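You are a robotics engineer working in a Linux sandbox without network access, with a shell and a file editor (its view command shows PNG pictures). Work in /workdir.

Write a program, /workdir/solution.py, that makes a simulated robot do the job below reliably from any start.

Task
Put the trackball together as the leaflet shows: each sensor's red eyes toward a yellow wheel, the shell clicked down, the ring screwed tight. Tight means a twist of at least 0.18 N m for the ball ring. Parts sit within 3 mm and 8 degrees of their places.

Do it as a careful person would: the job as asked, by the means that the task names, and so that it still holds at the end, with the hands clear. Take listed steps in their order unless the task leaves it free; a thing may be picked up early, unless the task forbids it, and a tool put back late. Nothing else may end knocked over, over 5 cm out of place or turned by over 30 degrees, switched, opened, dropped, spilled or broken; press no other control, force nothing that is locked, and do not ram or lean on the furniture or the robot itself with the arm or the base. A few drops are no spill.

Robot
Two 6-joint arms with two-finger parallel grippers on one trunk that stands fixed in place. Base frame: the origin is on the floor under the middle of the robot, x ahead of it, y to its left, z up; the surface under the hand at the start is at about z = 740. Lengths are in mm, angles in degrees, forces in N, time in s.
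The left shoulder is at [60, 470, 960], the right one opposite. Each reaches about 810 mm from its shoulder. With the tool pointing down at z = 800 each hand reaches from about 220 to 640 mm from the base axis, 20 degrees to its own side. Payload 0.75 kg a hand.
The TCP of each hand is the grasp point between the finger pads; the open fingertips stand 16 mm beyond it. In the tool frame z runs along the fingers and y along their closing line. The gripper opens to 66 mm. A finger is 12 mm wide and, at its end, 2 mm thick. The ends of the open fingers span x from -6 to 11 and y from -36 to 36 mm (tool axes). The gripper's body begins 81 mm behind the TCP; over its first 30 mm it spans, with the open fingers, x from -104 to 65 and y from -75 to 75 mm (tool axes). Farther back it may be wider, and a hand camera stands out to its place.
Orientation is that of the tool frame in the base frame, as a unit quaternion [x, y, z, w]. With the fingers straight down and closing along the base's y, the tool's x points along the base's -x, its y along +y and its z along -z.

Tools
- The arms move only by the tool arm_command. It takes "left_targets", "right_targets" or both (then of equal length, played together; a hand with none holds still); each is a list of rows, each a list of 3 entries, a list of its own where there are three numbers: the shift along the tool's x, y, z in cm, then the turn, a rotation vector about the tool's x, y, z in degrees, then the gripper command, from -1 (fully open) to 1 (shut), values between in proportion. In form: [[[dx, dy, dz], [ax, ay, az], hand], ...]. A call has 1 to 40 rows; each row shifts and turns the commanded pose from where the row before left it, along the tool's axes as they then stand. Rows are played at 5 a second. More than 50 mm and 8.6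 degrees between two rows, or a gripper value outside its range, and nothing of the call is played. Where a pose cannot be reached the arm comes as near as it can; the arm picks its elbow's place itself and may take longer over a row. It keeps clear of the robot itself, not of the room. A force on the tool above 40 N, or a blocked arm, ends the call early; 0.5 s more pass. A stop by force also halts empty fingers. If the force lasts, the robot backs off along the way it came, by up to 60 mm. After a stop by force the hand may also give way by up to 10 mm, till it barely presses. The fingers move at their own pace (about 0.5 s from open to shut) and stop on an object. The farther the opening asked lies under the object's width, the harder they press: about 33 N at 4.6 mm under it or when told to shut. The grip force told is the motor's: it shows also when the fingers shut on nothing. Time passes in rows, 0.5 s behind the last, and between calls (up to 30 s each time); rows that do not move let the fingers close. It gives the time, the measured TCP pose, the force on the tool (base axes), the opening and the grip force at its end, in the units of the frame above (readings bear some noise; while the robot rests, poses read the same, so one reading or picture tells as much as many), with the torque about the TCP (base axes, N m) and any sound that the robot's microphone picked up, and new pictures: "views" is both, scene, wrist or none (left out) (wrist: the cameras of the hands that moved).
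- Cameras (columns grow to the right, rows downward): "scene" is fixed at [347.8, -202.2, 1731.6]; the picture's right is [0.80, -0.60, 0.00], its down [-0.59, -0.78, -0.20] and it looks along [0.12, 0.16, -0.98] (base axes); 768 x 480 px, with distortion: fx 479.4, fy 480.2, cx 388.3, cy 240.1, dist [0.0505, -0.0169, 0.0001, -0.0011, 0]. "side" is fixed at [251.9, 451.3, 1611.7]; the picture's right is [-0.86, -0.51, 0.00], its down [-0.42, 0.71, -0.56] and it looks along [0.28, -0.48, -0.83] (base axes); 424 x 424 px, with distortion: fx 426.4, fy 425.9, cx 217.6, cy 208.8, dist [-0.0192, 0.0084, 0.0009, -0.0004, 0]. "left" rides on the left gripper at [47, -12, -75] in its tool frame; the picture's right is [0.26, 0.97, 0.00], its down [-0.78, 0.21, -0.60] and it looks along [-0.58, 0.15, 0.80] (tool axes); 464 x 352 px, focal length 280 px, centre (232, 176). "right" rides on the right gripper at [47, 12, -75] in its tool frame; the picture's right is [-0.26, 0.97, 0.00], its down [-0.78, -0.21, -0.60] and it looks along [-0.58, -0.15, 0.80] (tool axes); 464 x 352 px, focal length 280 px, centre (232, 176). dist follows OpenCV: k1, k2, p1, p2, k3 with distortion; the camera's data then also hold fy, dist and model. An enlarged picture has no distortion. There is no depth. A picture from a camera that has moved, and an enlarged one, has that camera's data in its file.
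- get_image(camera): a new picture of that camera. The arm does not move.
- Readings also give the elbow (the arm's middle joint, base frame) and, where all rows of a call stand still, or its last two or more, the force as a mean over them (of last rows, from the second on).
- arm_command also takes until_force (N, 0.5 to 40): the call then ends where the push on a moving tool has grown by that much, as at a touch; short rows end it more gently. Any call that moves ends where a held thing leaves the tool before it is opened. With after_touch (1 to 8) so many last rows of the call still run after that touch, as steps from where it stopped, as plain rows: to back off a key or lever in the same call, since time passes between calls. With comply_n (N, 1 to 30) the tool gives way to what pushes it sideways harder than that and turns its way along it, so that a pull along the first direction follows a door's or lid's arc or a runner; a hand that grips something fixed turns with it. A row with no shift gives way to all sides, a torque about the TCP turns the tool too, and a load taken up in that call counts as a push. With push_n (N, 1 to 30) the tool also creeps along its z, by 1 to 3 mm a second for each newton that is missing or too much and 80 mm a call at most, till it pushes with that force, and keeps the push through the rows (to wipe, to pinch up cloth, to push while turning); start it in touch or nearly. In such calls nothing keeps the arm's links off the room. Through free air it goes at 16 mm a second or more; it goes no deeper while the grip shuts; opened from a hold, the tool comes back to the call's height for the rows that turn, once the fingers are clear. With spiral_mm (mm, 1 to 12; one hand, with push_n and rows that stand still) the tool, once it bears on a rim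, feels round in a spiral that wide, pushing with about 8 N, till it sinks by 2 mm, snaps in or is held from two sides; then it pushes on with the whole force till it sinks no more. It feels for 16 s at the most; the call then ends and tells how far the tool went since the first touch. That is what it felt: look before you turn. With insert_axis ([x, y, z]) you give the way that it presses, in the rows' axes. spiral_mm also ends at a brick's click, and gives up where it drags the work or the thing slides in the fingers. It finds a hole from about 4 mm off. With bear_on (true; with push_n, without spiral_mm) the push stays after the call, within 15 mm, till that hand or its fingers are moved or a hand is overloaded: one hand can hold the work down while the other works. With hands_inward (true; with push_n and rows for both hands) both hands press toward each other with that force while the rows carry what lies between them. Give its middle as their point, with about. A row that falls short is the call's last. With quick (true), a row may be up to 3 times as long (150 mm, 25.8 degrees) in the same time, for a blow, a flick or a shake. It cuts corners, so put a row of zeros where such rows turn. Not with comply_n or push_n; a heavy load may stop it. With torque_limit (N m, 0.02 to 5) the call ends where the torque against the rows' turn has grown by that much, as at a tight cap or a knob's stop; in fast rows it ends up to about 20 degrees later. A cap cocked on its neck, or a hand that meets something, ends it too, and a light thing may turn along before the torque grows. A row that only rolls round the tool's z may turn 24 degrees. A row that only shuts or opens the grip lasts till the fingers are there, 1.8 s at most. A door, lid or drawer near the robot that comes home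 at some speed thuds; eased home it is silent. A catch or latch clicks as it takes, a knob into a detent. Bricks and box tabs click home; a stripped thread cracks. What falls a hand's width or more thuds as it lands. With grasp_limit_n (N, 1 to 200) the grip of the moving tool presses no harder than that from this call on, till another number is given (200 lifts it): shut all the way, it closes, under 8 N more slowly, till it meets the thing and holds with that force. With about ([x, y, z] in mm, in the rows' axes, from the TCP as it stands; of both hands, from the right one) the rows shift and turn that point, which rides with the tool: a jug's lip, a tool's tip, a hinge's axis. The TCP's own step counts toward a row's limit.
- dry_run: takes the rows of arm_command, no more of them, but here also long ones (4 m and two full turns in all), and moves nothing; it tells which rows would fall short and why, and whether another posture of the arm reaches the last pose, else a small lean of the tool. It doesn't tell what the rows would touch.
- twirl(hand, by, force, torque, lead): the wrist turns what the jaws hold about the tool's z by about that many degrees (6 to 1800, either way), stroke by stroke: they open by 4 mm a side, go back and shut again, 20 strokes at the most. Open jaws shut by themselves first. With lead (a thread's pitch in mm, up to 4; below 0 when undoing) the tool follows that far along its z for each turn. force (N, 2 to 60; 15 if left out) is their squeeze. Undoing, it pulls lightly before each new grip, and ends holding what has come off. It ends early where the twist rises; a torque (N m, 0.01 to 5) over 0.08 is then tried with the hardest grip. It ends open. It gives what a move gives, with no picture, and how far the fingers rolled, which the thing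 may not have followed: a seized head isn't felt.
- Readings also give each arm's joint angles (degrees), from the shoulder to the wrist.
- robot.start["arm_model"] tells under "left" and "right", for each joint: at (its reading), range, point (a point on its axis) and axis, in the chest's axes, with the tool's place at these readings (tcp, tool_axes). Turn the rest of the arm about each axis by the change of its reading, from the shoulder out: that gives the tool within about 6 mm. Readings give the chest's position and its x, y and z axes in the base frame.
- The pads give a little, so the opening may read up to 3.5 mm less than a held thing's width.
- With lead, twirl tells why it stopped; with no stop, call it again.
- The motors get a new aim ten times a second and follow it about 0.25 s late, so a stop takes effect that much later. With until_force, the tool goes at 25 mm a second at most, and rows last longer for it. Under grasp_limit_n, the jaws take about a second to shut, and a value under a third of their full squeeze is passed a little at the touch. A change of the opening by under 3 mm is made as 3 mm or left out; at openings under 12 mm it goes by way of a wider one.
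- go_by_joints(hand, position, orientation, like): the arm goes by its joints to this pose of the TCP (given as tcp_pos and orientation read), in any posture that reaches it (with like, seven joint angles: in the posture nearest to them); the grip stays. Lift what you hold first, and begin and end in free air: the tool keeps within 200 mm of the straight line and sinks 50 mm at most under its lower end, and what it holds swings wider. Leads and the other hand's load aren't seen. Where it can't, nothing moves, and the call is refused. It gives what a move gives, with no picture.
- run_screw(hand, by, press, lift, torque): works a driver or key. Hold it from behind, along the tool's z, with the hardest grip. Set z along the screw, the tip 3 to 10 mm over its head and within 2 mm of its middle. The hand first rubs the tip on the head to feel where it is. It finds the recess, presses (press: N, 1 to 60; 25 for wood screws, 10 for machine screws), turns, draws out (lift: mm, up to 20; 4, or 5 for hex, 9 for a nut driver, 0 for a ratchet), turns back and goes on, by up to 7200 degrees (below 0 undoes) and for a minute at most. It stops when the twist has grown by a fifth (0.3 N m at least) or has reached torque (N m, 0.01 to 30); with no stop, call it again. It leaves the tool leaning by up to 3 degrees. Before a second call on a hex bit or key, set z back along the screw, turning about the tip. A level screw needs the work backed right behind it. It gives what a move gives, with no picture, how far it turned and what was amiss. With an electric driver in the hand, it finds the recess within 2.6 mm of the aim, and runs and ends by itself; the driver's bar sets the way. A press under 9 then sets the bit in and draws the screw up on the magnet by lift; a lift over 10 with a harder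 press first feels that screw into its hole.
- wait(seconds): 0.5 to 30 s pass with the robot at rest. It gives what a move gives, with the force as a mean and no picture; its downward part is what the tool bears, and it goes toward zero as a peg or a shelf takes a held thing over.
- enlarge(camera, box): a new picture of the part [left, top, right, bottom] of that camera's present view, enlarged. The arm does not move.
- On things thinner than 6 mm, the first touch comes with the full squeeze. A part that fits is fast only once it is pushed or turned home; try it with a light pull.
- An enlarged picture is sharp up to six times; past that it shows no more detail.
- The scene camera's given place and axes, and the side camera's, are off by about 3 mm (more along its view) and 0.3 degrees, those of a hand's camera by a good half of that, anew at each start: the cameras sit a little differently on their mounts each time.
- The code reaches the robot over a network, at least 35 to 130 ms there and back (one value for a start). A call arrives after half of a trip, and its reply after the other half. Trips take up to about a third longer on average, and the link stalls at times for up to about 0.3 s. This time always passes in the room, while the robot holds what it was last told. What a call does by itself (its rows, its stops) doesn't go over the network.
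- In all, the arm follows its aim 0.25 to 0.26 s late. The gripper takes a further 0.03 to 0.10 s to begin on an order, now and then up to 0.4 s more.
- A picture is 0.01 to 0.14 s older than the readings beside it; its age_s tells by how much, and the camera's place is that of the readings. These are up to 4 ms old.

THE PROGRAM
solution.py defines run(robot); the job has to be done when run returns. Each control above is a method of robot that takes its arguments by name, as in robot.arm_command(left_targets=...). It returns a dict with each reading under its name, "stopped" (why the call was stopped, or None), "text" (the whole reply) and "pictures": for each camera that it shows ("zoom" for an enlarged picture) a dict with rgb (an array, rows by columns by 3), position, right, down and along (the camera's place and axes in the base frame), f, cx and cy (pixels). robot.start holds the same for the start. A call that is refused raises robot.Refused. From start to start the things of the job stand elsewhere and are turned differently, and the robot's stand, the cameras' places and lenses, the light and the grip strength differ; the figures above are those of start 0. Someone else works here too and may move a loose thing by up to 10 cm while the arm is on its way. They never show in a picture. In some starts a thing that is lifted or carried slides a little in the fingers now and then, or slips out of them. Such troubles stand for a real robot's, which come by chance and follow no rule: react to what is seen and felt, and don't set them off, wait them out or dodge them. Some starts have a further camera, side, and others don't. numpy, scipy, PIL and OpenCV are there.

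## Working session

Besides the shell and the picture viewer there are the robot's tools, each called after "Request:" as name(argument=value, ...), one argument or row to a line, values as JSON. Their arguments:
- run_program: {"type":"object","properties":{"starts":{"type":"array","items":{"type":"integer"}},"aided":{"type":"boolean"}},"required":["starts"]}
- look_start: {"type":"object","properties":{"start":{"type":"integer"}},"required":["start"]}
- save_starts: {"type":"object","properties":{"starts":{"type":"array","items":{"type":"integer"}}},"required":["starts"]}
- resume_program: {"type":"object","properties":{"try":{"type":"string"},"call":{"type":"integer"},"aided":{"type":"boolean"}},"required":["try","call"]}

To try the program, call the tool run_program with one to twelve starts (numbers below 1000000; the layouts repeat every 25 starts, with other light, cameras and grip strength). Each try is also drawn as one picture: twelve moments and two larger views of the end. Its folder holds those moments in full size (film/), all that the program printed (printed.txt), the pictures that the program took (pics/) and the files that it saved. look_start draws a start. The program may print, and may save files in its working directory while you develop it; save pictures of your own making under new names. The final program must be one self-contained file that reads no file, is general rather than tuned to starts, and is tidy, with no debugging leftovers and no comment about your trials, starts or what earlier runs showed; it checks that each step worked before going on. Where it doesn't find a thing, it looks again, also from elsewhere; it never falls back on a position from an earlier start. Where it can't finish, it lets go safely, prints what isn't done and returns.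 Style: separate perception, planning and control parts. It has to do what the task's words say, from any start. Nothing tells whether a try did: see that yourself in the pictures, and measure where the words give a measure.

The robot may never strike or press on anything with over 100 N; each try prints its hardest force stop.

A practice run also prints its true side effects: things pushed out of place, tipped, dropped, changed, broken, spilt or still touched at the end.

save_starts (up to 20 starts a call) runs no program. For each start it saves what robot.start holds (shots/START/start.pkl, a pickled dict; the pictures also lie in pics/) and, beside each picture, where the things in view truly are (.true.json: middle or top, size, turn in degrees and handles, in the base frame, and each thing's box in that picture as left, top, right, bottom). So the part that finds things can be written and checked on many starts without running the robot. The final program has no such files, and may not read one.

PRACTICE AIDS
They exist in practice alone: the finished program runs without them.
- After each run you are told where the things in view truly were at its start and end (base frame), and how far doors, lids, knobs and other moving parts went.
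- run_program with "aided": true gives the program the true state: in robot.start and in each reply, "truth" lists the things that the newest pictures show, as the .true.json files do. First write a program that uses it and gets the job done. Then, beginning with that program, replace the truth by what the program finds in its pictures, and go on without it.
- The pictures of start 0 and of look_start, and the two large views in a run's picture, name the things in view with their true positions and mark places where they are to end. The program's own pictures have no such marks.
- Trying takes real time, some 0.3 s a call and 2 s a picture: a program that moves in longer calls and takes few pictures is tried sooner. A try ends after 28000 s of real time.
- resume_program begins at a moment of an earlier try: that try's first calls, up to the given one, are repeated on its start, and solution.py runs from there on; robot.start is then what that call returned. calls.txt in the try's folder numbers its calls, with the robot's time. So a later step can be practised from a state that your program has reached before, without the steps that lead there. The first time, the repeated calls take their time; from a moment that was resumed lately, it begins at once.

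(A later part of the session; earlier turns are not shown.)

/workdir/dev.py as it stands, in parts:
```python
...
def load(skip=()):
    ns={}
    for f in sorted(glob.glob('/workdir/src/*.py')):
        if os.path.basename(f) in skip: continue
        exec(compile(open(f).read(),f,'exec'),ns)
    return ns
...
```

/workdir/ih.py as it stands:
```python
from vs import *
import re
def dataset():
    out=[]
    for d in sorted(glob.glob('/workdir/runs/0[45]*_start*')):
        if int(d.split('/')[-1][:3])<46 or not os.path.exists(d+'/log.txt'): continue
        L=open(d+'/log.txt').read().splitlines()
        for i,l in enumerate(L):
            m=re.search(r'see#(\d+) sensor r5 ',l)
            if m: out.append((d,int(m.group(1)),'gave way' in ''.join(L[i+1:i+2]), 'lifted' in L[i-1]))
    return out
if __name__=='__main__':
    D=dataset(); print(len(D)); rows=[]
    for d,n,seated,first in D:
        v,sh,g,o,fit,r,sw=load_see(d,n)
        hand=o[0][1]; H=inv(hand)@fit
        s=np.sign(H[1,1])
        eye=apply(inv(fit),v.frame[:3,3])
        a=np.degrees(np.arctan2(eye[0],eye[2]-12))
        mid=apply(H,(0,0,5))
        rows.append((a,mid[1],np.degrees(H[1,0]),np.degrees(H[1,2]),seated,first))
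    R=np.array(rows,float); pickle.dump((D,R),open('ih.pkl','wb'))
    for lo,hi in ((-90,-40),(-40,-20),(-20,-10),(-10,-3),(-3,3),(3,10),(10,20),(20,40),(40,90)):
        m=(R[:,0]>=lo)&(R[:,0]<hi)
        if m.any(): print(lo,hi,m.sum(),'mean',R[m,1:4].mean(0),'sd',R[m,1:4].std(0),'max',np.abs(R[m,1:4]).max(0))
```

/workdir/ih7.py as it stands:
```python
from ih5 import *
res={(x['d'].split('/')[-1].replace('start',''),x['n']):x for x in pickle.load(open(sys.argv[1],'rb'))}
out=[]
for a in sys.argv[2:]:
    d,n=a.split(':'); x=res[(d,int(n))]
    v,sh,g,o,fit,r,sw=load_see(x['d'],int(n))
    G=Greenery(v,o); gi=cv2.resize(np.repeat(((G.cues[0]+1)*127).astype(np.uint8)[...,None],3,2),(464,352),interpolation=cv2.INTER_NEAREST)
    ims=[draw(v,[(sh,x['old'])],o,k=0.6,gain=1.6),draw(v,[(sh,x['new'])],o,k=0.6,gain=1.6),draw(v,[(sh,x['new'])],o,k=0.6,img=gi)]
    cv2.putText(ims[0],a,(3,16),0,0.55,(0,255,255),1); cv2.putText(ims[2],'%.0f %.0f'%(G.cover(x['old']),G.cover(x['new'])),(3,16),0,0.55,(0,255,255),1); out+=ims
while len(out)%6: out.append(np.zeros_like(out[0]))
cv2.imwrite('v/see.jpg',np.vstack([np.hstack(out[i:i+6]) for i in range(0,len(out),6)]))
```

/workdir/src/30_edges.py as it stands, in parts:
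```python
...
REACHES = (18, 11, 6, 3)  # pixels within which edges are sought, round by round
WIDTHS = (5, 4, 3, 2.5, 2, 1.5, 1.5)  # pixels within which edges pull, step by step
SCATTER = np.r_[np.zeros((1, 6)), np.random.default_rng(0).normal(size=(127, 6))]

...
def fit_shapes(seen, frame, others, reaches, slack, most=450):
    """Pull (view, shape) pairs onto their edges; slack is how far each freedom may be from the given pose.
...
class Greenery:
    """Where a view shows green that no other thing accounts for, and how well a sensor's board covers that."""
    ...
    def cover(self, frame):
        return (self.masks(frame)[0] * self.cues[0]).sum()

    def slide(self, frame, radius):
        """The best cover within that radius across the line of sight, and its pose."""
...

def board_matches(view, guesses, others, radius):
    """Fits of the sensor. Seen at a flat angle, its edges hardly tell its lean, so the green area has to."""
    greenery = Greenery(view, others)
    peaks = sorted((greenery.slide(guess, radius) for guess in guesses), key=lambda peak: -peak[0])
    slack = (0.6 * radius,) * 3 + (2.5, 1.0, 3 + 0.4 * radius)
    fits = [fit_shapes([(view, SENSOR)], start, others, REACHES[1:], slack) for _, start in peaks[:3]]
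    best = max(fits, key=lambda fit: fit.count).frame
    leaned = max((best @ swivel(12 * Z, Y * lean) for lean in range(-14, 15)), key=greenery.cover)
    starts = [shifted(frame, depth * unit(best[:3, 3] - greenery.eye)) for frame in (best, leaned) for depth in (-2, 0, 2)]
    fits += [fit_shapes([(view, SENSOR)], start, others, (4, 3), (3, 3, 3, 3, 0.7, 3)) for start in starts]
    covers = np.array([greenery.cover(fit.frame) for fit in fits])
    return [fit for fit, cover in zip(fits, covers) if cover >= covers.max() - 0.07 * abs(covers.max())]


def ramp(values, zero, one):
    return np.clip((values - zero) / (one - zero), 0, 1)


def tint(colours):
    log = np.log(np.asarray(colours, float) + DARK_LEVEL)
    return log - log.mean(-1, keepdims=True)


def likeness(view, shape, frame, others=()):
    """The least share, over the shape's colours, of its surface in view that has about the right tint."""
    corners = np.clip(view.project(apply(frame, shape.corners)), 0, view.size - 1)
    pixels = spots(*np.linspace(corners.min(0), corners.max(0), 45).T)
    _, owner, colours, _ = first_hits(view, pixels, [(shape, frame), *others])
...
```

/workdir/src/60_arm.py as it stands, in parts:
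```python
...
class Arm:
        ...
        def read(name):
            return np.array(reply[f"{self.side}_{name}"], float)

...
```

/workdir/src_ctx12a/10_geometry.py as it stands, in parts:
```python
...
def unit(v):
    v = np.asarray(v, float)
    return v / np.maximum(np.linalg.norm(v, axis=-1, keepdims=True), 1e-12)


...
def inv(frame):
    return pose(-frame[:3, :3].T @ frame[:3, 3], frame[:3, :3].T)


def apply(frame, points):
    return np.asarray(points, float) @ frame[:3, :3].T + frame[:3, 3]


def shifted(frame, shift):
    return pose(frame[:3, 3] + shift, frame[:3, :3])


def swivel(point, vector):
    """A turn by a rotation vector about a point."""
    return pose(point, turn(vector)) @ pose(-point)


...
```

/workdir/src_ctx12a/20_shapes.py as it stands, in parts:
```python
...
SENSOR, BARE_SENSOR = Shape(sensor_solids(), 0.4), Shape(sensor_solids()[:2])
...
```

```bash
cd /workdir && export OMP_NUM_THREADS=1 OPENBLAS_NUM_THREADS=1 && python - <<'E'
from ed import *
s=open('src/30_edges.py').read()
a=s.index('def board_matches'); b=s.index('def ramp')
new='''def board_matches(view, guesses, others, radius):
    """Fits of the sensor, begun where its board covers the most green.

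    Seen nearly edge on, its edges hardly tell its lean, so then the green area has to.
    """
    def refits(frames, slack):
        starts = [shifted(frame, depth * unit(frame[:3, 3] - greenery.eye)) for frame in frames for depth in (-2, 2)]
        return [fit_shapes([(view, SENSOR)], start, others, (4, 3), slack) for start in starts]

    def leaned(frame, leans):
        return [frame @ swivel(12 * Z, Y * lean) for lean in leans]

    greenery = Greenery(view, others)
    peaks = sorted((greenery.slide(guess, radius) for guess in guesses), key=lambda peak: -peak[0])
    eye = apply(inv(peaks[0][1]), greenery.eye)
    edge_on = abs(eye[0]) < EDGE_ON * abs(eye[2] - 12)
    slack = (0.6 * radius,) * 3 + (2.5, 1.0 if edge_on else 2.5, 3 + 0.4 * radius)
    fits = [fit_shapes([(view, SENSOR)], start, others, REACHES[1:], slack) for _, start in peaks[:3]]
    best = max(fits, key=lambda fit: fit.count).frame
    if not edge_on:
        return fits + refits(leaned(best, (-4, 0, 4)), (3,) * 6)
    fits += refits([best, max(leaned(best, range(-14, 15)), key=greenery.cover)], (3, 3, 3, 3, 0.7, 3))
    covers = np.array([greenery.cover(fit.frame) for fit in fits])
    return [fit for fit, cover in zip(fits, covers) if cover >= covers.max() - 0.07 * abs(covers.max())]


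'''
s=s[:a]+new+s[b:]
s=s.replace('SCATTER = np.r_','EDGE_ON = np.tan(np.radians(17))\nSCATTER = np.r_')
open('src/30_edges.py','w').write(s)
E
python build.py && time python ih5.py r5b.pkl 5 && python ih6.py r5b.pkl 2 3.5
```

```text
2324 lines dev
305 182.2602756023407
radius 5 305 not ok 2 old low 2 score pct [0.6  0.64 0.74 0.79] old [0.6  0.66 0.75 0.79]
   old mean [ 0.03 -0.1  -0.88] sd [0.24 0.59 1.27] max [2.11 3.11 6.37]
   new mean [ 0.01 -0.1  -0.82] sd [0.22 0.58 1.27] max [1.43 3.33 6.38]
     048_start144 43 ok s 0.91->s0.76 l0.86 /3 a -1->7 (1.48 0.05 0.95 | 0.1 -7.2 -0.1)
     048_start144 46 ok s 0.76->s0.82 l0.80 /6 a 2->7 (0.99 0.02 0.00 | 0.1 -4.7 -0.0)
     048_start157 65 ok s 0.90->s0.72 l0.86 /6 a -1->10 (2.21 0.42 -0.12 | 1.6 -10.8 -0.2)
     049_start19 33 ok s 0.92->s0.80 l0.76 /4 a -0->-3 (-0.58 1.80 0.80 | 2.0 2.8 0.1)
     049_start19 35 ok s 0.92->s0.96 l0.78 /4 a -0->-4 (-0.73 0.71 -3.22 | 2.9 3.6 0.1)
     049_start19 37 ok s 0.93->s0.82 l0.92 /4 a 1->-6 (-1.41 0.18 3.12 | 1.1 6.9 0.0)
     049_start19 39 ok s 0.97->s0.93 l0.94 /6 a -1->-8 (-1.51 0.74 -0.74 | 3.6 7.3 0.3)
     049_start19 41 ok s 0.96->s0.83 l0.90 /6 a -1->-8 (-1.52 0.12 -1.31 | 1.9 7.4 0.1)
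     049_start19 44 ok s 0.97->s0.86 l0.96 /6 a -1->-11 (-2.15 0.54 0.91 | 2.9 10.3 0.5)
     049_start19 48 ok s 0.98->s0.91 l0.87 /7 a -1->-12 (-2.41 0.41 1.67 | 0.7 11.6 0.1)
     049_start19 52 ok s 0.89->s0.87 l0.91 /7 a -1->-14 (-2.80 0.97 5.41 | 0.5 13.5 0.1)
     049_start20 25 ok s 0.92->s0.70 l0.86 /6 a -1->11 (2.34 -0.13 -0.04 | -1.2 -11.4 0.2)
     049_start20 29 ok s 0.88->s0.70 l0.93 /6 a 1->11 (1.97 -0.00 -0.49 | -0.1 -9.7 -0.0)
     049_start7 40 ok s 0.67->s0.63 l0.87 /4 a 8->13 (1.12 -0.16 0.45 | -1.7 -5.1 0.3)
     049_start7 42 ok s 0.68->s0.70 l0.88 /7 a 9->13 (1.04 -0.19 0.97 | -2.4 -4.3 0.5)
     050_start133 43 NO s 0.54->s0.55 l0.94 /9 a -35->-35 (-0.00 0.00 0.00 | 0.0 0.0 0.0)
     050_start137 47 ok s 0.69->s0.65 l0.81 /9 a 27->33 (1.15 0.44 -0.15 | 2.2 -6.2 -1.3)
     050_start139 48 ok s 0.60->s0.63 l0.86 /9 a 35->30 (-0.75 0.82 0.43 | 0.7 4.9 -0.5)
     050_start140 45 ok s 0.66->s0.64 l0.62 /5 a 12->16 (1.14 0.30 0.67 | 0.5 -4.8 -0.2)
     050_start140 46 ok s 0.75->s0.60 l0.89 /7 a 6->17 (2.49 0.09 1.02 | -0.3 -11.7 0.0)
     050_start141 47 ok s 0.68->s0.65 l0.91 /9 a 24->20 (-0.89 0.06 0.15 | 0.3 4.6 -0.1)
     050_start145 47 ok s 0.62->s0.60 l0.88 /9 a 20->21 (0.68 -0.13 2.21 | -0.9 -0.3 0.1)
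     050_start169 49 ok s 0.83->s0.76 l0.78 /6 a 1->8 (1.55 -0.06 -0.07 | 0.4 -7.6 -0.1)
     050_start169 51 ok s 0.88->s0.79 l0.82 /7 a -1->8 (1.84 -0.03 -0.81 | 0.3 -8.8 -0.1)
     050_start169 54 ok s 0.83->s0.71 l0.89 /7 a 1->9 (1.60 0.05 0.03 | 0.8 -7.9 -0.1)
     050_start170 46 ok s 0.63->s0.61 l0.81 /5 a 11->15 (1.26 0.43 1.17 | 1.4 -4.9 -0.3)
     050_start170 47 ok s 0.71->s0.65 l0.66 /6 a 7->12 (0.84 0.02 -1.49 | 0.1 -5.1 -0.0)
     050_start179 45 ok s 0.92->s0.73 l0.88 /6 a -1->10 (2.17 -0.05 0.31 | 0.0 -10.6 0.0)
     050_start179 59 ok s 0.84->s0.77 l0.98 /9 a -28->-28 (-0.87 -0.37 1.94 | -0.1 -0.8 -0.1)
     053_start19 43 ok s 0.86->s0.74 l0.94 /6 a 0->13 (2.48 0.57 -0.16 | 2.8 -12.2 -0.3)
     053_start19 47 ok s 0.68->s0.67 l0.92 /7 a 8->13 (0.95 0.36 0.30 | 1.4 -4.5 -0.3)
     053_start219 38 NO s 0.48->s0.49 l0.93 /9 a -38->-33 (-0.17 0.07 1.42 | 0.1 -4.8 0.1)
     053_start219 45 ok s 0.91->s0.77 l0.77 /6 a -1->7 (1.48 -0.31 0.01 | -2.1 -7.2 0.2)
     053_start219 48 ok s 0.88->s0.72 l0.80 /6 a -1->6 (1.42 -1.84 -2.02 | 0.2 -6.8 -0.1)
     053_start219 50 ok s 0.87->s0.76 l0.81 /6 a 1->6 (1.15 -0.11 -0.86 | -3.5 -5.6 0.2)
     053_start219 52 ok s 0.83->s0.74 l0.91 /7 a 0->8 (1.44 -0.12 -2.28 | 1.5 -7.1 -0.2)
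     053_start219 55 ok s 0.85->s0.76 l0.80 /5 a 0->6 (1.10 -0.13 -1.43 | -3.0 -5.3 0.2)
     053_start219 58 ok s 0.92->s0.75 l0.88 /5 a -1->6 (1.33 0.62 1.53 | 0.2 -6.4 -0.1)
     053_start219 60 ok s 0.86->s0.77 l0.82 /6 a 2->6 (0.88 0.62 1.98 | -0.1 -3.9 -0.0)
     053_start219 62 ok s 0.86->s0.77 l0.83 /4 a 1->6 (1.05 0.57 2.01 | 0.7 -4.9 -0.1)
     053_start219 64 ok s 0.90->s0.76 l0.83 /6 a 0->6 (1.12 -0.03 -1.93 | -2.9 -5.5 0.2)
     053_start219 66 ok s 0.90->s0.79 l0.82 /4 a 1->5 (1.00 0.25 1.91 | 1.7 -4.8 -0.1)
     053_start219 67 ok s 0.90->s0.74 l0.91 /6 a -1->6 (1.27 -0.53 -2.04 | -0.9 -6.0 0.0)
real	3m3.077s
user	3m0.395s
sys	0m1.250s
```

```bash
cd /workdir && export OMP_NUM_THREADS=1 OPENBLAS_NUM_THREADS=1 && cat > ih8.py <<'E'
from ih5 import *
res=pickle.load(open(sys.argv[1],'rb'))
for name in sys.argv[2:]:
    print(name)
    for x in res:
        if x['d'].endswith(name.replace('_','_start')):
            H=inv(x['hand'])@x['new']; O=inv(x['hand'])@x['old']
            print('  ',x['n'],x['txt'],'a %.0f'%x['a'],'new',apply(H,(0,0,5)),'foot',apply(H,(0,0,-12)),'old',apply(O,(0,0,5)))
E
python ih8.py r5b.pkl 053_219 049_19 050_169 049_20 048_144 053_19
```

```text
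053_219
   34 s0.91 l0.94 /9 a -28 new [-0.3   0.11 -5.65] foot [-0.46  0.08 11.35] old [-0.3   0.11 -5.65]
   37 s0.88 l0.97 /9 a -28 new [-0.14  0.05 -4.49] foot [-0.15  0.25 12.51] old [-0.23  0.08 -4.31]
   38 s0.49 l0.93 /9 a -33 new [ 0.78  0.21 -5.12] foot [ 2.24  0.69 11.81] old [ 0.43  0.2  -3.63]
   45 s0.77 l0.77 /6 a 7 new [ 0.26  0.03 -5.71] foot [-5.68  0.39 10.22] old [-0.49 -0.09 -6.13]
   48 s0.72 l0.80 /6 a 6 new [ 1.22 -0.33 -6.95] foot [-4.89 -0.75  8.91] old [ 1.36 -2.11 -9.23]
   50 s0.76 l0.81 /6 a 6 new [ 1.69 -1.43 -8.04] foot [-4.4  -0.95  7.82] old [ 1.51 -1.17 -9.12]
   52 s0.74 l0.91 /7 a 8 new [ 1.27 -1.09 -6.81] foot [-4.47 -1.69  9.18] old [ 1.57 -1.29 -9.25]
   55 s0.76 l0.80 /5 a 6 new [ 0.82 -1.19 -3.42] foot [-5.11 -0.46 12.5 ] old [ 0.88 -1.04 -5.01]
   58 s0.75 l0.88 /5 a 6 new [ 0.92 -0.84 -3.17] foot [-4.94 -0.51 12.79] old [-0.42 -0.19 -2.18]
   60 s0.77 l0.82 /6 a 6 new [ 0.87 -0.82 -3.07] foot [-4.98 -0.48 12.89] old [-0.41 -0.15 -1.5 ]
   62 s0.77 l0.83 /4 a 6 new [ 0.95 -0.71 -3.23] foot [-4.9  -0.54 12.74] old [-0.45 -0.14 -1.69]
   64 s0.76 l0.83 /6 a 6 new [ 0.88 -1.25 -3.1 ] foot [-4.96 -0.36 12.85] old [ 1.15 -1.03 -5.14]
   66 s0.79 l0.82 /4 a 5 new [ 0.96 -0.35 -3.32] foot [-5.07 -0.64 12.58] old [-0.38 -0.21 -1.86]
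   67 s0.74 l0.91 /6 a 6 new [ 0.95 -0.88 -3.24] foot [-5.   -0.72 12.69] old [ 1.2  -1.32 -5.42]
   73 s0.74 l0.95 /9 a 27 new [-0.94  0.03 -3.67] foot [-1.39  0.3  13.32] old [-0.86  0.01 -3.82]
   76 s0.73 l0.80 /9 a 27 new [-0.94  0.   -3.56] foot [-1.19  0.25 13.44] old [-0.93  0.   -3.56]
   77 s0.56 l0.90 /9 a 27 new [-1.17  0.14 -3.14] foot [-1.49  0.16 13.85] old [-1.17  0.13 -3.16]
049_19
   9 s0.89 l0.91 /9 a -22 new [ 1.5   0.04 -4.3 ] foot [ 0.26  0.53 12.65] old [ 1.47  0.05 -4.26]
   13 s0.89 l0.97 /9 a -23 new [ 1.46  0.02 -4.51] foot [ 0.32  0.35 12.45] old [ 1.46  0.02 -4.5 ]
   18 s0.84 l0.94 /9 a 28 new [-1.82  0.09 -4.97] foot [-2.23  0.54 12.02] old [-1.83  0.1  -4.96]
   21 s0.79 l0.94 /9 a 28 new [-1.84  0.1  -4.88] foot [-2.15  0.59 12.11] old [-1.84  0.1  -4.88]
   27 s0.93 l0.90 /7 a -0 new [-0.75 -0.33 -1.95] foot [-8.26 -0.25 13.3 ] old [-0.74 -0.33 -1.98]
   31 s0.92 l0.90 /7 a -1 new [-0.71 -0.33 -2.09] foot [-8.22 -0.14 13.16] old [-0.71 -0.33 -2.09]
   33 s0.80 l0.76 /4 a -3 new [-0.58 -1.39 -2.6 ] foot [-8.77 -1.59 12.3 ] old [-0.62  0.26 -1.78]
   35 s0.96 l0.78 /4 a -4 new [-2.47 -0.11  1.21] foot [-10.84  -0.56  16.  ] old [-0.68  0.27 -1.53]
   37 s0.82 l0.92 /4 a -6 new [-1.19  0.23 -1.61] foot [-10.11   0.59  12.86] old [-1.74  0.46  1.52]
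   39 s0.93 l0.94 /6 a -8 new [-2.73 -0.01  1.11] foot [-12.03  -0.06  15.34] old [-1.59  0.38  0.76]
   41 s0.83 l0.90 /6 a -8 new [-2.96  0.51  1.57] foot [-12.28   1.01  15.78] old [-1.57  0.39  0.74]
   44 s0.86 l0.96 /6 a -11 new [-2.94  0.01  0.77] foot [-12.97   0.08  14.5 ] old [-2.17  0.38  2.04]
   46 s0.78 l0.98 /6 a -12 new [-3.37  0.38  1.56] foot [-13.61   0.4   15.13] old [-3.38  0.38  1.58]
   48 s0.91 l0.87 /7 a -12 new [-3.11  0.06  0.93] foot [-13.42   0.19  14.44] old [-2.53  0.48  2.94]
   50 s0.81 l0.96 /6 a -13 new [-2.15 -0.16 -1.07] foot [-12.61  -0.21  12.34] old [-2.14 -0.17 -1.11]
   52 s0.87 l0.91 /7 a -14 new [-2.29 -0.15 -1.12] foot [-13.04  -0.21  12.04] old [-3.12  0.86  4.32]
050_169
   36 s0.83 l0.95 /9 a 28 new [ 0.47 -0.02 -4.04] foot [ 0.19 -0.   12.96] old [ 0.46 -0.02 -4.01]
   39 s0.78 l0.91 /9 a 27 new [ 0.39  0.   -3.96] foot [ 0.06  0.06 13.03] old [ 0.42 -0.01 -4.02]
   40 s0.73 l0.89 /9 a 28 new [ 0.32  0.03 -3.77] foot [ 0.09  0.09 13.23] old [ 0.32  0.03 -3.77]
   46 s0.79 l0.88 /6 a 8 new [ 1.14  0.07 -5.53] foot [-4.44 -0.24 10.52] old [ 1.14  0.06 -5.52]
   49 s0.76 l0.78 /6 a 8 new [ 1.21  0.05 -5.8 ] foot [-4.39 -0.24 10.25] old [ 0.47 -0.05 -6.3 ]
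   51 s0.79 l0.82 /7 a 8 new [ 1.33 -0.04 -5.99] foot [-4.25 -0.23 10.07] old [ 0.79 -0.08 -7.26]
   53 s0.79 l0.81 /6 a 8 new [ 1.4  -0.07 -6.13] foot [-4.16 -0.14  9.93] old [ 1.4  -0.07 -6.13]
   54 s0.71 l0.89 /7 a 9 new [ 1.4  -0.08 -6.06] foot [-4.1  -0.22 10.03] old [ 0.59 -0.1  -6.49]
049_20
   7 s0.80 l0.95 /9 a 28 new [ 0.01  0.01 -4.19] foot [-0.18  0.04 12.81] old [ 0.04 -0.   -4.25]
   11 s0.80 l0.93 /9 a 28 new [ 0.01  0.04 -4.09] foot [-0.18  0.19 12.9 ] old [-0.01  0.04 -4.06]
   16 s0.83 l0.93 /9 a -28 new [ 0.29  0.09 -3.9 ] foot [ 0.33  0.22 13.1 ] old [ 0.3   0.09 -3.93]
   19 s0.87 l0.98 /9 a -28 new [ 0.39  0.07 -4.11] foot [ 0.41  0.25 12.89] old [ 0.39  0.07 -4.1 ]
   25 s0.70 l0.86 /6 a 11 new [ 0.08  0.02 -4.91] foot [-4.71  0.71 11.39] old [-1.04 -0.03 -5.65]
   29 s0.70 l0.93 /6 a 11 new [ 0.07  0.06 -5.01] foot [-4.77  0.69 11.27] old [-0.69  0.03 -6.01]
048_144
   34 s0.84 l0.93 /9 a 28 new [ 0.85 -0.01 -4.61] foot [ 0.71  0.15 12.39] old [ 0.79  0.01 -4.48]
   37 s0.83 l0.90 /9 a 29 new [ 0.84  0.01 -4.56] foot [ 0.79  0.17 12.44] old [ 0.77  0.04 -4.41]
   43 s0.76 l0.86 /3 a 7 new [ 0.3  -0.11 -2.01] foot [-5.54 -0.07 13.96] old [-0.88 -0.06 -1.59]
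   46 s0.82 l0.80 /6 a 7 new [ 0.3  -0.11 -2.04] foot [-5.52 -0.14 13.94] old [-0.22 -0.1  -2.29]
053_19
   33 s0.77 l0.96 /9 a 23 new [ 0.11  0.01 -4.97] foot [-1.21  0.26 11.98] old [ 0.11  0.01 -4.97]
   36 s0.79 l0.93 /9 a 23 new [ 0.05  0.04 -4.81] foot [-1.19  0.25 12.14] old [ 0.11  0.   -4.95]
   37 s0.73 l0.84 /9 a 27 new [ 0.25  0.26 -4.47] foot [-0.05  0.97 12.51] old [ 0.2   0.24 -4.43]
   43 s0.74 l0.94 /6 a 13 new [ 0.04  0.   -0.75] foot [-3.86  0.14 15.8 ] old [-1.13  0.31 -1.63]
   46 s0.70 l0.85 /6 a 13 new [ 0.24 -0.09 -1.22] foot [-3.68  0.02 15.32] old [ 0.24 -0.09 -1.23]
   47 s0.67 l0.92 /7 a 13 new [ 0.09  0.03 -0.8 ] foot [-3.71  0.06 15.77] old [-0.53  0.27 -0.7 ]
   53 s0.90 l0.98 /9 a -25 new [-0.12  0.1  -3.14] foot [-0.75  0.42 13.84] old [-0.12  0.1  -3.14]
   56 s0.88 l0.96 /9 a -25 new [-0.11  0.09 -3.15] foot [-0.69  0.42 13.84] old [-0.1   0.09 -3.15]
   57 s0.88 l0.95 /9 a -25 new [-0.13  0.09 -3.13] foot [-0.76  0.4  13.85] old [-0.13  0.09 -3.13]
```

```bash
cd /workdir && export OMP_NUM_THREADS=1 OPENBLAS_NUM_THREADS=1 && time python ih5.py r4b.pkl 4 6 12 18 && python ih6.py r4b.pkl 1.5 3.5
```

```text
574 208.17170643806458
radius 4 246 not ok 25 old low 21 score pct [0.   0.41 0.69 0.73] old [0.   0.33 0.7  0.74]
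   old mean [ 0.43 -0.04  0.1  -0.02  1.77  0.05] sd [0.61 0.69 1.27 0.65 2.07 0.29] max [4.31 3.7  5.65 2.64 8.24 0.91]
   new mean [ 0.43 -0.02  0.12  0.03  1.76  0.05] sd [0.6  0.66 1.18 0.77 2.02 0.29] max [3.93 3.57 4.24 4.41 9.4  0.87]
     046_start102 57 ok s 0.70->s0.75 l0.63 /7 a 21->24 (1.85 -2.40 3.01 | -2.8 -3.5 1.0)
     046_start102 58 NO s 0.00->s0.00 l1.00 /5 a 1->11 (1.67 -1.55 0.28 | 0.0 -10.0 0.0)
     046_start103 54 NO s 0.00->s0.46 l0.00 /4 a -4->8 (1.69 4.50 -2.71 | -0.4 -11.7 0.5)
     046_start108 54 ok s 0.76->s0.69 l0.80 /5 a 3->9 (0.97 -0.99 -5.29 | 2.2 -6.0 -0.1)
     046_start112 52 ok s 0.71->s0.70 l0.93 /5 a -8->-4 (0.73 -0.02 0.17 | 0.2 -4.1 0.0)
     046_start113 60 ok s 0.83->s0.61 l0.88 /2 a 1->-3 (-0.76 1.05 -3.10 | -0.7 3.7 0.2)
     046_start114 54 ok s 0.80->s0.71 l0.96 /5 a -0->-7 (-1.29 1.33 2.22 | 2.3 6.2 -0.1)
     046_start116 53 NO s 1.00->s1.00 l1.00 /5 a -3->-2 (0.09 0.00 -0.05 | -0.0 -0.5 -0.1)
     047_start123 55 NO s 0.00->s0.00 l0.00 /4 a -3->-3 (0.25 0.00 0.01 | 0.0 0.0 0.0)
     047_start124 59 NO s 0.00->s0.00 l1.00 /4 a 1->-3 (-0.77 0.36 4.01 | -0.0 4.0 0.0)
     047_start126 57 NO s 0.60->s0.61 l0.00 /4 a -4->-5 (-0.34 0.04 1.91 | 0.2 0.9 -0.1)
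     047_start129 49 ok s 0.75->s0.68 l0.69 /5 a 5->10 (1.06 -0.25 -0.15 | -1.4 -5.3 0.2)
     047_start129 56 ok s 0.87->s0.68 l1.00 /1 a 0->-12 (-2.48 2.08 0.51 | -0.5 12.2 0.2)
     047_start130 61 ok s 0.86->s0.65 l0.71 /2 a -6->-10 (-0.83 -0.52 0.33 | -1.0 3.9 -0.2)
     047_start134 56 ok s 0.95->s0.98 l0.99 /5 a -7->-9 (-1.58 -0.09 7.24 | -1.6 2.0 -1.2)
     047_start135 61 ok s 0.88->s0.81 l0.88 /2 a 3->3 (-0.06 0.92 -1.35 | 1.1 -0.1 -0.1)
     047_start135 63 ok s 0.88->s0.60 l0.90 /2 a -1->-4 (-0.74 0.88 1.41 | 1.3 3.6 -0.0)
     047_start136 57 ok s 0.95->s0.96 l0.97 /5 a -4->-3 (0.15 0.04 2.40 | 1.8 -1.1 0.7)
     047_start143 58 NO s 0.00->s0.00 l0.00 /3 a -3->-3 (0.00 0.00 0.00 | 0.0 0.0 0.0)
     048_start127 58 NO s 0.00->s0.05 l0.00 /1 a -4->10 (2.85 -0.23 3.80 | 2.8 -13.8 -0.8)
     048_start128 54 NO s 0.00->s0.54 l0.00 /1 a -3->11 (3.27 -0.05 0.52 | 1.2 -14.0 4.9)
     048_start144 48 ok s 0.96->s0.83 l0.83 /1 a -1->-6 (-1.24 0.29 2.09 | 1.8 5.9 0.1)
     048_start145 48 NO s 0.43->s0.52 l0.00 /7 a -15->-14 (-0.01 -0.28 -5.25 | 0.0 -0.8 1.8)
     048_start145 64 NO s 0.52->s0.51 l0.00 /7 a -14->-15 (-0.65 0.41 -0.28 | -0.6 1.0 -0.4)
     048_start149 55 ok s 0.74->s0.70 l0.66 /3 a 15->15 (0.43 -1.00 1.54 | -0.7 -0.0 0.3)
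     048_start154 56 ok s 0.97->s0.92 l0.99 /2 a -6->-13 (-1.21 -0.66 -2.13 | -4.7 7.2 -0.7)
     048_start155 53 NO s 0.40->s0.41 l0.00 /7 a -14->-14 (0.01 0.00 -0.02 | 0.0 -0.0 0.0)
     048_start163 41 ok s 0.69->s0.70 l0.87 /7 a 22->18 (-0.51 0.00 1.06 | -0.1 4.6 -0.0)
     048_start163 56 NO s 0.80->s0.51 l0.77 /1 a 1->-3 (-0.74 0.06 0.02 | 0.2 3.8 0.4)
     048_start165 51 ok s 0.77->s0.78 l0.81 /7 a 26->27 (0.91 0.38 1.64 | 0.1 -0.3 -0.6)
     049_start19 60 NO s 0.43->s0.43 l0.00 /7 a -20->-20 (-0.64 -0.38 2.03 | 0.2 -0.6 0.1)
     049_start19 68 NO s 0.45->s0.44 l0.00 /7 a -20->-20 (0.00 -0.00 0.01 | -0.0 -0.0 -0.0)
     049_start20 40 NO s 0.28->s0.27 l0.00 /7 a -24->-24 (-0.05 -0.01 0.10 | -0.1 0.1 -0.1)
     049_start20 46 NO s 0.39->s0.55 l0.00 /1 a -16->-0 (5.42 0.30 -7.58 | -0.1 -15.6 -0.1)
     049_start20 59 NO s 0.34->s0.40 l0.00 /7 a -18->-14 (1.74 0.05 -2.52 | 0.2 -4.4 0.1)
     049_start20 68 NO s 0.36->s0.48 l0.00 /1 a -5->-0 (2.44 -1.41 -11.73 | 1.3 -5.0 0.0)
     049_start22 26 ok s 0.72->s0.71 l0.93 /7 a 19->18 (0.39 0.30 1.54 | 0.3 0.6 -0.1)
     049_start22 44 NO s 0.81->s0.59 l0.93 /2 a -15->-19 (-0.46 -0.01 -0.59 | -0.1 3.3 0.0)
     049_start4 22 ok s 0.90->s0.61 l0.95 /1 a -16->-21 (-0.80 -0.00 -0.65 | -0.2 4.8 -0.1)
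     049_start4 47 NO s 0.33->s0.34 l0.00 /7 a -24->-24 (0.01 -0.00 0.02 | -0.0 -0.1 0.1)
     049_start4 70 NO s 0.33->s0.33 l0.00 /7 a -23->-23 (-0.01 -0.00 0.00 | -0.0 0.0 -0.0)
     050_start133 61 ok s 0.68->s0.68 l0.85 /5 a 6->10 (0.47 -0.83 -3.09 | 0.3 -3.9 0.0)
     050_start137 54 NO s 0.00->s0.23 l0.00 /5 a -3->10 (2.36 -0.45 2.42 | -2.7 -12.7 -1.9)
     050_start138 52 ok s 0.67->s0.64 l0.93 /5 a 10->14 (0.79 -0.22 0.26 | -1.4 -3.7 0.3)
     050_start155 63 ok s 0.77->s0.67 l0.81 /5 a 11->14 (0.23 -0.72 -1.60 | 0.0 -2.8 0.1)
     050_start157 44 ok s 0.73->s0.69 l0.88 /7 a 23->19 (-0.29 -0.03 1.19 | -0.9 3.7 0.3)
     050_start157 54 ok s 0.72->s0.61 l0.83 /2 a 14->18 (0.69 0.01 -0.25 | 0.2 -3.7 -0.1)
     050_start157 61 NO s 0.00->s0.00 l0.00 /5 a -4->-4 (-0.17 1.15 -0.13 | 0.0 0.0 0.0)
     050_start169 56 ok s 0.83->s0.76 l0.93 /5 a 3->7 (0.83 0.32 0.11 | 1.4 -4.0 -0.2)
     050_start179 51 ok s 0.90->s0.78 l0.74 /5 a 0->5 (0.99 0.73 3.47 | 1.8 -4.7 -0.0)
     050_start179 67 NO s 0.00->s0.00 l0.00 /5 a -1->-1 (0.00 0.00 0.00 | 0.0 0.0 0.0)
     053_start19 49 ok s 0.81->s0.72 l0.78 /3 a 5->7 (0.19 0.00 -2.23 | 0.0 -1.9 0.0)
     053_start19 64 ok s 0.81->s0.64 l0.84 /5 a -0->8 (1.74 -0.20 -1.98 | 0.3 -8.5 0.0)
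     053_start219 69 ok s 0.94->s0.87 l0.83 /2 a -1->-5 (-0.94 0.52 1.72 | 0.3 4.6 0.2)
     053_start44 62 ok s 0.82->s0.68 l0.85 /5 a 13->16 (0.37 0.32 -1.23 | 2.2 -3.3 -0.5)
radius 6 125 not ok 3 old low 0 score pct [0.55 0.62 0.67 0.69] old [0.61 0.64 0.67 0.69]
   old median [762.52  -3.16   0.34] sd [1.62 2.62 0.61] p95 [3.09 4.97 0.98]
   new median [762.48  -3.17   0.33] sd [1.68 2.06 0.58] p95 [3.62 3.9  1.01]
     046_start102 37 ok s 0.70->s0.70 l0.84 /7 a 25->22 (-0.42 -0.05 0.77 | -0.5 3.6 0.2)
     046_start117 45 ok s 0.71->s0.69 l0.83 /7 a 26->22 (-0.49 -0.02 0.86 | -0.3 4.4 0.2)
     048_start127 45 ok s 0.65->s0.69 l0.81 /7 a 22->26 (0.60 0.02 -0.69 | 0.2 -4.3 -0.1)
     048_start145 32 ok s 0.61->s0.64 l0.79 /7 a 20->26 (1.15 0.45 0.05 | 2.4 -5.5 -1.1)
     048_start147 36 ok s 0.65->s0.68 l0.79 /7 a 22->26 (0.46 0.05 -0.69 | 0.4 -3.5 -0.2)
     048_start154 43 NO s 0.67->s0.55 l0.89 /2 a 16->13 (-0.46 0.11 0.48 | 0.8 2.8 -0.2)
     048_start155 45 NO s 0.71->s0.55 l0.86 /1 a 18->16 (-1.30 -0.67 -2.77 | -1.3 2.0 0.4)
     048_start163 44 NO s 0.69->s0.52 l0.87 /5 a 18->15 (-0.56 0.17 0.19 | 1.1 3.0 -0.3)
     049_start4 25 ok s 0.65->s0.62 l0.90 /5 a 3->10 (1.23 -0.90 -2.51 | 0.0 -6.6 -0.0)
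     049_start5 34 ok s 0.64->s0.65 l0.82 /7 a 21->26 (0.74 0.03 -0.50 | 0.2 -4.6 -0.1)
     049_start7 33 ok s 0.66->s0.58 l0.88 /5 a 3->9 (1.10 -0.98 0.26 | -0.2 -5.2 0.1)
     050_start133 49 ok s 0.73->s0.69 l0.89 /5 a 9->15 (1.29 0.00 0.58 | -0.1 -5.8 0.1)
     050_start140 41 ok s 0.79->s0.74 l0.90 /5 a 2->8 (1.25 0.07 1.08 | 0.5 -5.9 -0.1)
     050_start145 42 ok s 0.88->s0.66 l0.92 /2 a 2->10 (1.56 -0.05 -0.56 | 0.1 -7.7 0.0)
     050_start157 47 ok s 0.71->s0.70 l0.89 /5 a 3->7 (0.80 -1.12 -0.25 | 0.1 -4.0 0.1)
     050_start169 45 ok s 0.97->s0.71 l0.90 /2 a 0->5 (0.86 0.55 3.24 | 2.4 -4.1 -0.1)
     050_start170 42 ok s 0.72->s0.73 l0.94 /5 a 5->7 (0.61 0.05 1.78 | 0.1 -2.2 0.0)
     050_start179 44 ok s 0.71->s0.70 l0.93 /5 a 10->7 (-0.36 -0.50 0.38 | -2.9 2.1 0.4)
     053_start19 42 ok s 0.88->s0.73 l0.87 /2 a 3->5 (0.45 0.04 1.55 | 0.1 -1.9 0.0)
     053_start219 44 ok s 0.87->s0.78 l0.87 /2 a 1->4 (0.67 0.06 4.99 | -1.0 -3.1 0.2)
radius 12 54 not ok 24 old low 18 score pct [0.   0.   0.41 0.68] old [0.   0.18 0.41 0.75]
     046_start102 59 NO s 0.00->s0.00 l0.89 /1 a 4->4 (0.28 -0.29 3.98 | 0.0 0.0 0.0)
     046_start103 55 NO s 1.00->s1.00 l1.00 /6 a 5->5 (-0.00 -0.00 -0.01 | -0.0 0.0 0.0)
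     046_start108 55 ok s 0.77->s0.69 l0.80 /7 a 3->9 (0.98 -1.01 -5.33 | 2.2 -6.0 -0.1)
     046_start114 55 ok s 0.99->s0.91 l0.03 /6 a 0->6 (1.22 0.06 0.39 | 0.2 -5.9 -0.0)
     046_start116 54 NO s 1.00->s1.00 l1.00 /6 a 2->2 (-0.01 0.00 0.02 | -0.0 0.0 -0.0)
     047_start123 56 NO s 0.31->s0.27 l0.00 /1 a -3->-0 (0.07 1.78 -0.28 | -7.6 -0.5 166.0)
     047_start124 60 NO s 0.31->s0.00 l0.00 /2 a -7->-3 (-10.26 11.73 -4.31 | -0.5 0.4 -5.7)
     047_start126 58 NO s 0.31->s0.42 l0.00 /2 a -9->-0 (1.63 0.01 0.16 | -0.4 -8.5 -1.6)
     047_start129 57 ok s 0.97->s0.97 l0.97 /6 a -8->-5 (0.49 0.29 2.11 | 2.7 -3.4 0.8)
     047_start130 63 ok s 0.75->s0.74 l0.77 /7 a 11->12 (0.44 1.12 1.37 | 1.3 -0.8 -0.2)
     047_start143 59 NO s 1.00->s1.00 l1.00 /5 a 9->-0 (-1.95 0.01 0.17 | 0.1 9.4 -0.0)
     048_start127 59 NO s 1.00->s0.00 l0.94 /1 a 5->5 (-0.06 3.16 0.39 | -1.1 0.2 0.1)
     048_start128 55 NO s 1.00->s1.00 l1.00 /1 a 4->4 (-0.00 -0.00 0.11 | -0.0 0.0 0.0)
     048_start145 49 NO s 0.41->s0.39 l0.66 /6 a -11->-15 (-0.71 -1.91 0.10 | -0.5 3.3 -0.1)
     048_start145 65 NO s 0.42->s0.40 l0.62 /4 a -23->-14 (0.72 -0.25 3.35 | -0.7 -9.7 -0.2)
     048_start154 57 ok s 0.99->s0.97 l1.00 /6 a -8->4 (0.51 0.29 3.34 | 6.7 5.6 -178.8)
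     048_start155 54 NO s 0.38->s0.27 l0.70 /1 a -16->-19 (-1.33 0.36 1.81 | -1.2 3.9 -0.3)
     048_start163 57 ok s 0.77->s0.59 l0.76 /2 a 1->-3 (-0.93 1.40 -3.36 | 0.6 4.2 -0.2)
     049_start19 61 NO s 0.40->s0.42 l0.11 /3 a 14->14 (0.65 -4.27 -4.31 | -0.2 0.2 7.2)
     049_start19 69 NO s 0.47->s0.48 l0.67 /1 a 10->-14 (-0.59 -3.05 -8.35 | -6.4 -2.5 179.5)
     049_start20 41 NO s 0.30->s0.29 l0.69 /2 a -15->-16 (0.01 -0.00 -0.91 | -0.1 1.1 -0.0)
     049_start20 47 NO s 0.21->s0.07 l0.65 /1 a 0->-3 (-2.49 3.71 0.76 | 1.9 5.9 8.9)
     049_start20 60 NO s 0.39->s0.38 l0.66 /1 a -25->-23 (1.31 0.69 -1.99 | 1.0 -1.9 0.4)
     049_start20 69 NO s 0.19->s0.23 l0.80 /2 a -5->0 (1.23 0.28 -1.56 | -0.8 -5.3 -0.2)
     049_start4 48 NO s 0.17->s0.17 l0.80 /1 a -9->-12 (0.12 0.71 -2.63 | -0.9 2.5 -0.7)
     050_start137 55 NO s 0.26->s0.00 l0.00 /2 a -2->-2 (-9.40 -4.85 9.95 | -1.4 4.3 -6.2)
     050_start138 58 NO s 0.75->s0.54 l0.72 /1 a 1->-3 (-0.72 1.24 1.85 | 1.3 3.5 0.1)
     050_start140 49 NO s 0.49->s0.49 l0.70 /6 a -16->-13 (-1.19 -0.04 1.64 | -0.2 -2.5 -0.0)
     050_start141 56 ok s 0.98->s0.98 l0.97 /6 a -6->-4 (0.30 0.08 2.03 | 1.9 -1.6 1.2)
     050_start157 62 NO s 0.54->s0.54 l0.00 /2 a 0->0 (0.01 -0.01 -0.11 | -0.0 0.0 0.2)
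     050_start179 52 ok s 0.90->s0.78 l0.74 /6 a 0->5 (0.98 0.73 3.47 | 1.8 -4.6 -0.0)
     050_start179 68 NO s 0.00->s0.00 l0.00 /7 a -0->-0 (0.00 0.00 0.00 | 0.0 0.0 0.0)
     053_start19 50 ok s 0.81->s0.72 l0.80 /2 a 5->7 (0.17 0.00 -2.40 | 0.0 -1.8 0.0)
     053_start19 65 ok s 0.87->s0.65 l0.83 /7 a -0->8 (1.72 -1.53 -6.80 | 0.5 -8.2 -0.0)
     053_start219 70 ok s 0.84->s0.79 l0.85 /2 a -0->4 (0.87 -0.62 -0.17 | -1.4 -4.2 -0.1)
radius 18 149 not ok 23 old low 21 score pct [0.2  0.28 0.74 0.79] old [0.17 0.36 0.75 0.79]
   old median [762.43  -2.94   0.36] sd [2.18 1.68 1.19] p95 [6.05 3.57 1.51]
   new median [762.4   -2.84   0.39] sd [2.24 1.92 1.19] p95 [7.05 3.56 1.41]
     048_start145 40 ok s 0.83->s0.79 l0.85 /6 a 0->4 (0.75 0.10 3.02 | -0.3 -3.5 -0.0)
     048_start145 44 NO s 0.52->s0.54 l0.13 /9 a -21->-16 (-1.99 0.03 -4.65 | -0.0 -3.2 4.4)
     048_start145 46 NO s 0.44->s0.44 l0.00 /9 a -20->-12 (-0.15 -0.31 -2.31 | -2.2 -6.0 -9.7)
     048_start145 62 NO s 0.44->s0.46 l0.00 /9 a 20->19 (7.01 -0.83 -7.68 | -1.5 -3.9 -0.4)
     048_start155 44 ok s 0.78->s0.79 l0.93 /5 a 5->9 (1.07 0.62 2.46 | 2.2 -4.0 -0.3)
     048_start155 49 NO s 0.48->s0.48 l0.06 /9 a -22->-22 (-0.00 0.00 0.00 | -0.0 -0.0 0.0)
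     048_start155 51 NO s 0.37->s0.39 l0.03 /9 a -18->-27 (-1.20 -0.51 -1.21 | -3.0 9.2 1.6)
     048_start157 68 NO s 0.23->s0.22 l0.00 /9 a 15->15 (-0.01 -0.02 -0.08 | 0.2 0.0 -0.0)
     048_start157 70 NO s 0.37->s0.30 l0.29 /9 a -20->-21 (2.06 -1.43 -2.04 | -0.3 1.1 9.9)
     048_start163 43 ok s 0.78->s0.80 l0.86 /2 a 0->4 (0.67 0.37 2.93 | -0.6 -3.2 0.1)
     049_start19 25 ok s 0.87->s0.85 l0.95 /7 a 1->1 (-0.02 0.30 -8.70 | 0.8 -0.2 0.0)
     049_start19 55 NO s 0.62->s0.39 l0.04 /1 a -8->-24 (-1.18 -0.97 -7.42 | 0.9 15.2 0.4)
     049_start19 58 NO s 0.47->s0.48 l0.22 /9 a -33->-33 (0.10 0.02 -0.16 | -0.0 0.1 -0.0)
     049_start19 66 NO s 0.59->s0.53 l0.78 /1 a 19->15 (1.06 -0.21 5.03 | -0.0 3.3 0.0)
     049_start20 5 ok s 0.77->s0.72 l0.87 /9 a 17->17 (-0.45 -0.42 -1.76 | -1.9 -0.3 0.6)
     049_start20 23 ok s 0.88->s0.87 l0.85 /2 a 0->3 (0.54 -0.02 2.08 | -0.0 -2.7 0.2)
     049_start20 32 NO s 0.37->s0.36 l0.39 /9 a -26->-27 (1.34 -0.02 -2.88 | 0.2 1.1 0.4)
     049_start20 35 NO s 0.39->s0.34 l0.15 /2 a -15->-29 (-7.16 3.34 3.33 | -3.8 14.5 9.4)
     049_start20 38 NO s 0.38->s0.41 l0.00 /9 a 13->12 (0.26 -3.38 1.84 | -1.8 0.7 0.8)
     049_start20 44 NO s 0.36->s0.26 l0.00 /2 a 13->-0 (-5.73 -0.98 -4.55 | -1.1 14.5 -1.1)
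     049_start20 57 ok s 0.97->s0.69 l0.68 /1 a -12->-19 (-2.16 -0.07 3.47 | 2.0 7.2 0.5)
     049_start20 66 NO s 0.38->s0.34 l0.18 /2 a 14->1 (-2.52 -3.25 7.83 | 3.1 15.2 -4.5)
     049_start4 24 ok s 0.89->s0.78 l0.88 /4 a -1->4 (1.12 -0.75 -8.22 | -0.7 -4.7 -0.1)
     049_start4 30 NO s 0.28->s0.24 l0.00 /9 a 16->16 (0.50 -0.00 2.12 | -2.6 -0.0 0.3)
     049_start4 33 NO s 0.39->s0.34 l0.44 /9 a -30->-26 (2.48 0.60 -1.08 | 1.1 -4.3 5.1)
     049_start4 36 NO s 0.40->s0.26 l0.12 /2 a -14->-29 (-3.15 -0.82 3.13 | -2.5 14.0 -0.4)
     049_start4 39 NO s 0.16->s0.14 l0.00 /9 a 25->30 (0.92 -0.67 -0.12 | -1.2 -5.0 0.8)
     049_start4 42 NO s 0.18->s0.19 l0.00 /9 a 18->22 (-0.27 -0.69 0.87 | 1.1 -4.0 4.7)
     049_start4 45 NO s 0.31->s0.32 l0.31 /9 a -19->-23 (0.80 0.60 -4.24 | -1.5 2.9 1.3)
     049_start4 65 NO s 0.17->s0.24 l0.00 /2 a 17->0 (-2.47 2.78 -2.82 | -1.8 15.3 -17.3)
     049_start4 68 NO s 0.23->s0.24 l0.00 /9 a 21->27 (-0.50 -0.21 -1.89 | 1.5 -5.0 3.2)
     050_start138 44 ok s 0.86->s0.81 l0.91 /2 a 2->-0 (-0.71 -0.13 -3.65 | 1.0 2.7 0.1)
     050_start145 41 ok s 0.89->s0.78 l0.80 /4 a 1->6 (1.08 0.34 0.88 | 0.4 -5.2 0.2)
     050_start169 44 ok s 0.92->s0.79 l0.88 /6 a 1->6 (1.08 -0.07 -0.19 | -0.7 -5.3 0.0)
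     050_start179 43 ok s 0.89->s0.93 l0.95 /2 a 0->-2 (-0.50 -1.77 -0.69 | -0.7 2.5 -0.0)
     053_start19 41 ok s 0.89->s0.88 l0.91 /2 a 0->-2 (-0.57 0.34 -4.50 | 0.3 2.6 0.3)
     053_start219 43 ok s 0.92->s0.87 l0.87 /3 a -0->3 (0.65 0.60 6.05 | 0.5 -3.3 -0.0)
real	3m28.851s
user	3m24.537s
sys	0m2.052s
```

```bash
cd /workdir && export OMP_NUM_THREADS=1 OPENBLAS_NUM_THREADS=1 && python ih7.py r4b.pkl 048_154:43 048_155:45 048_163:44 048_163:56 049_22:44 050_157:54 049_7:33 046_113:60 047_135:63 049_4:22
```

```text
(no output)
```

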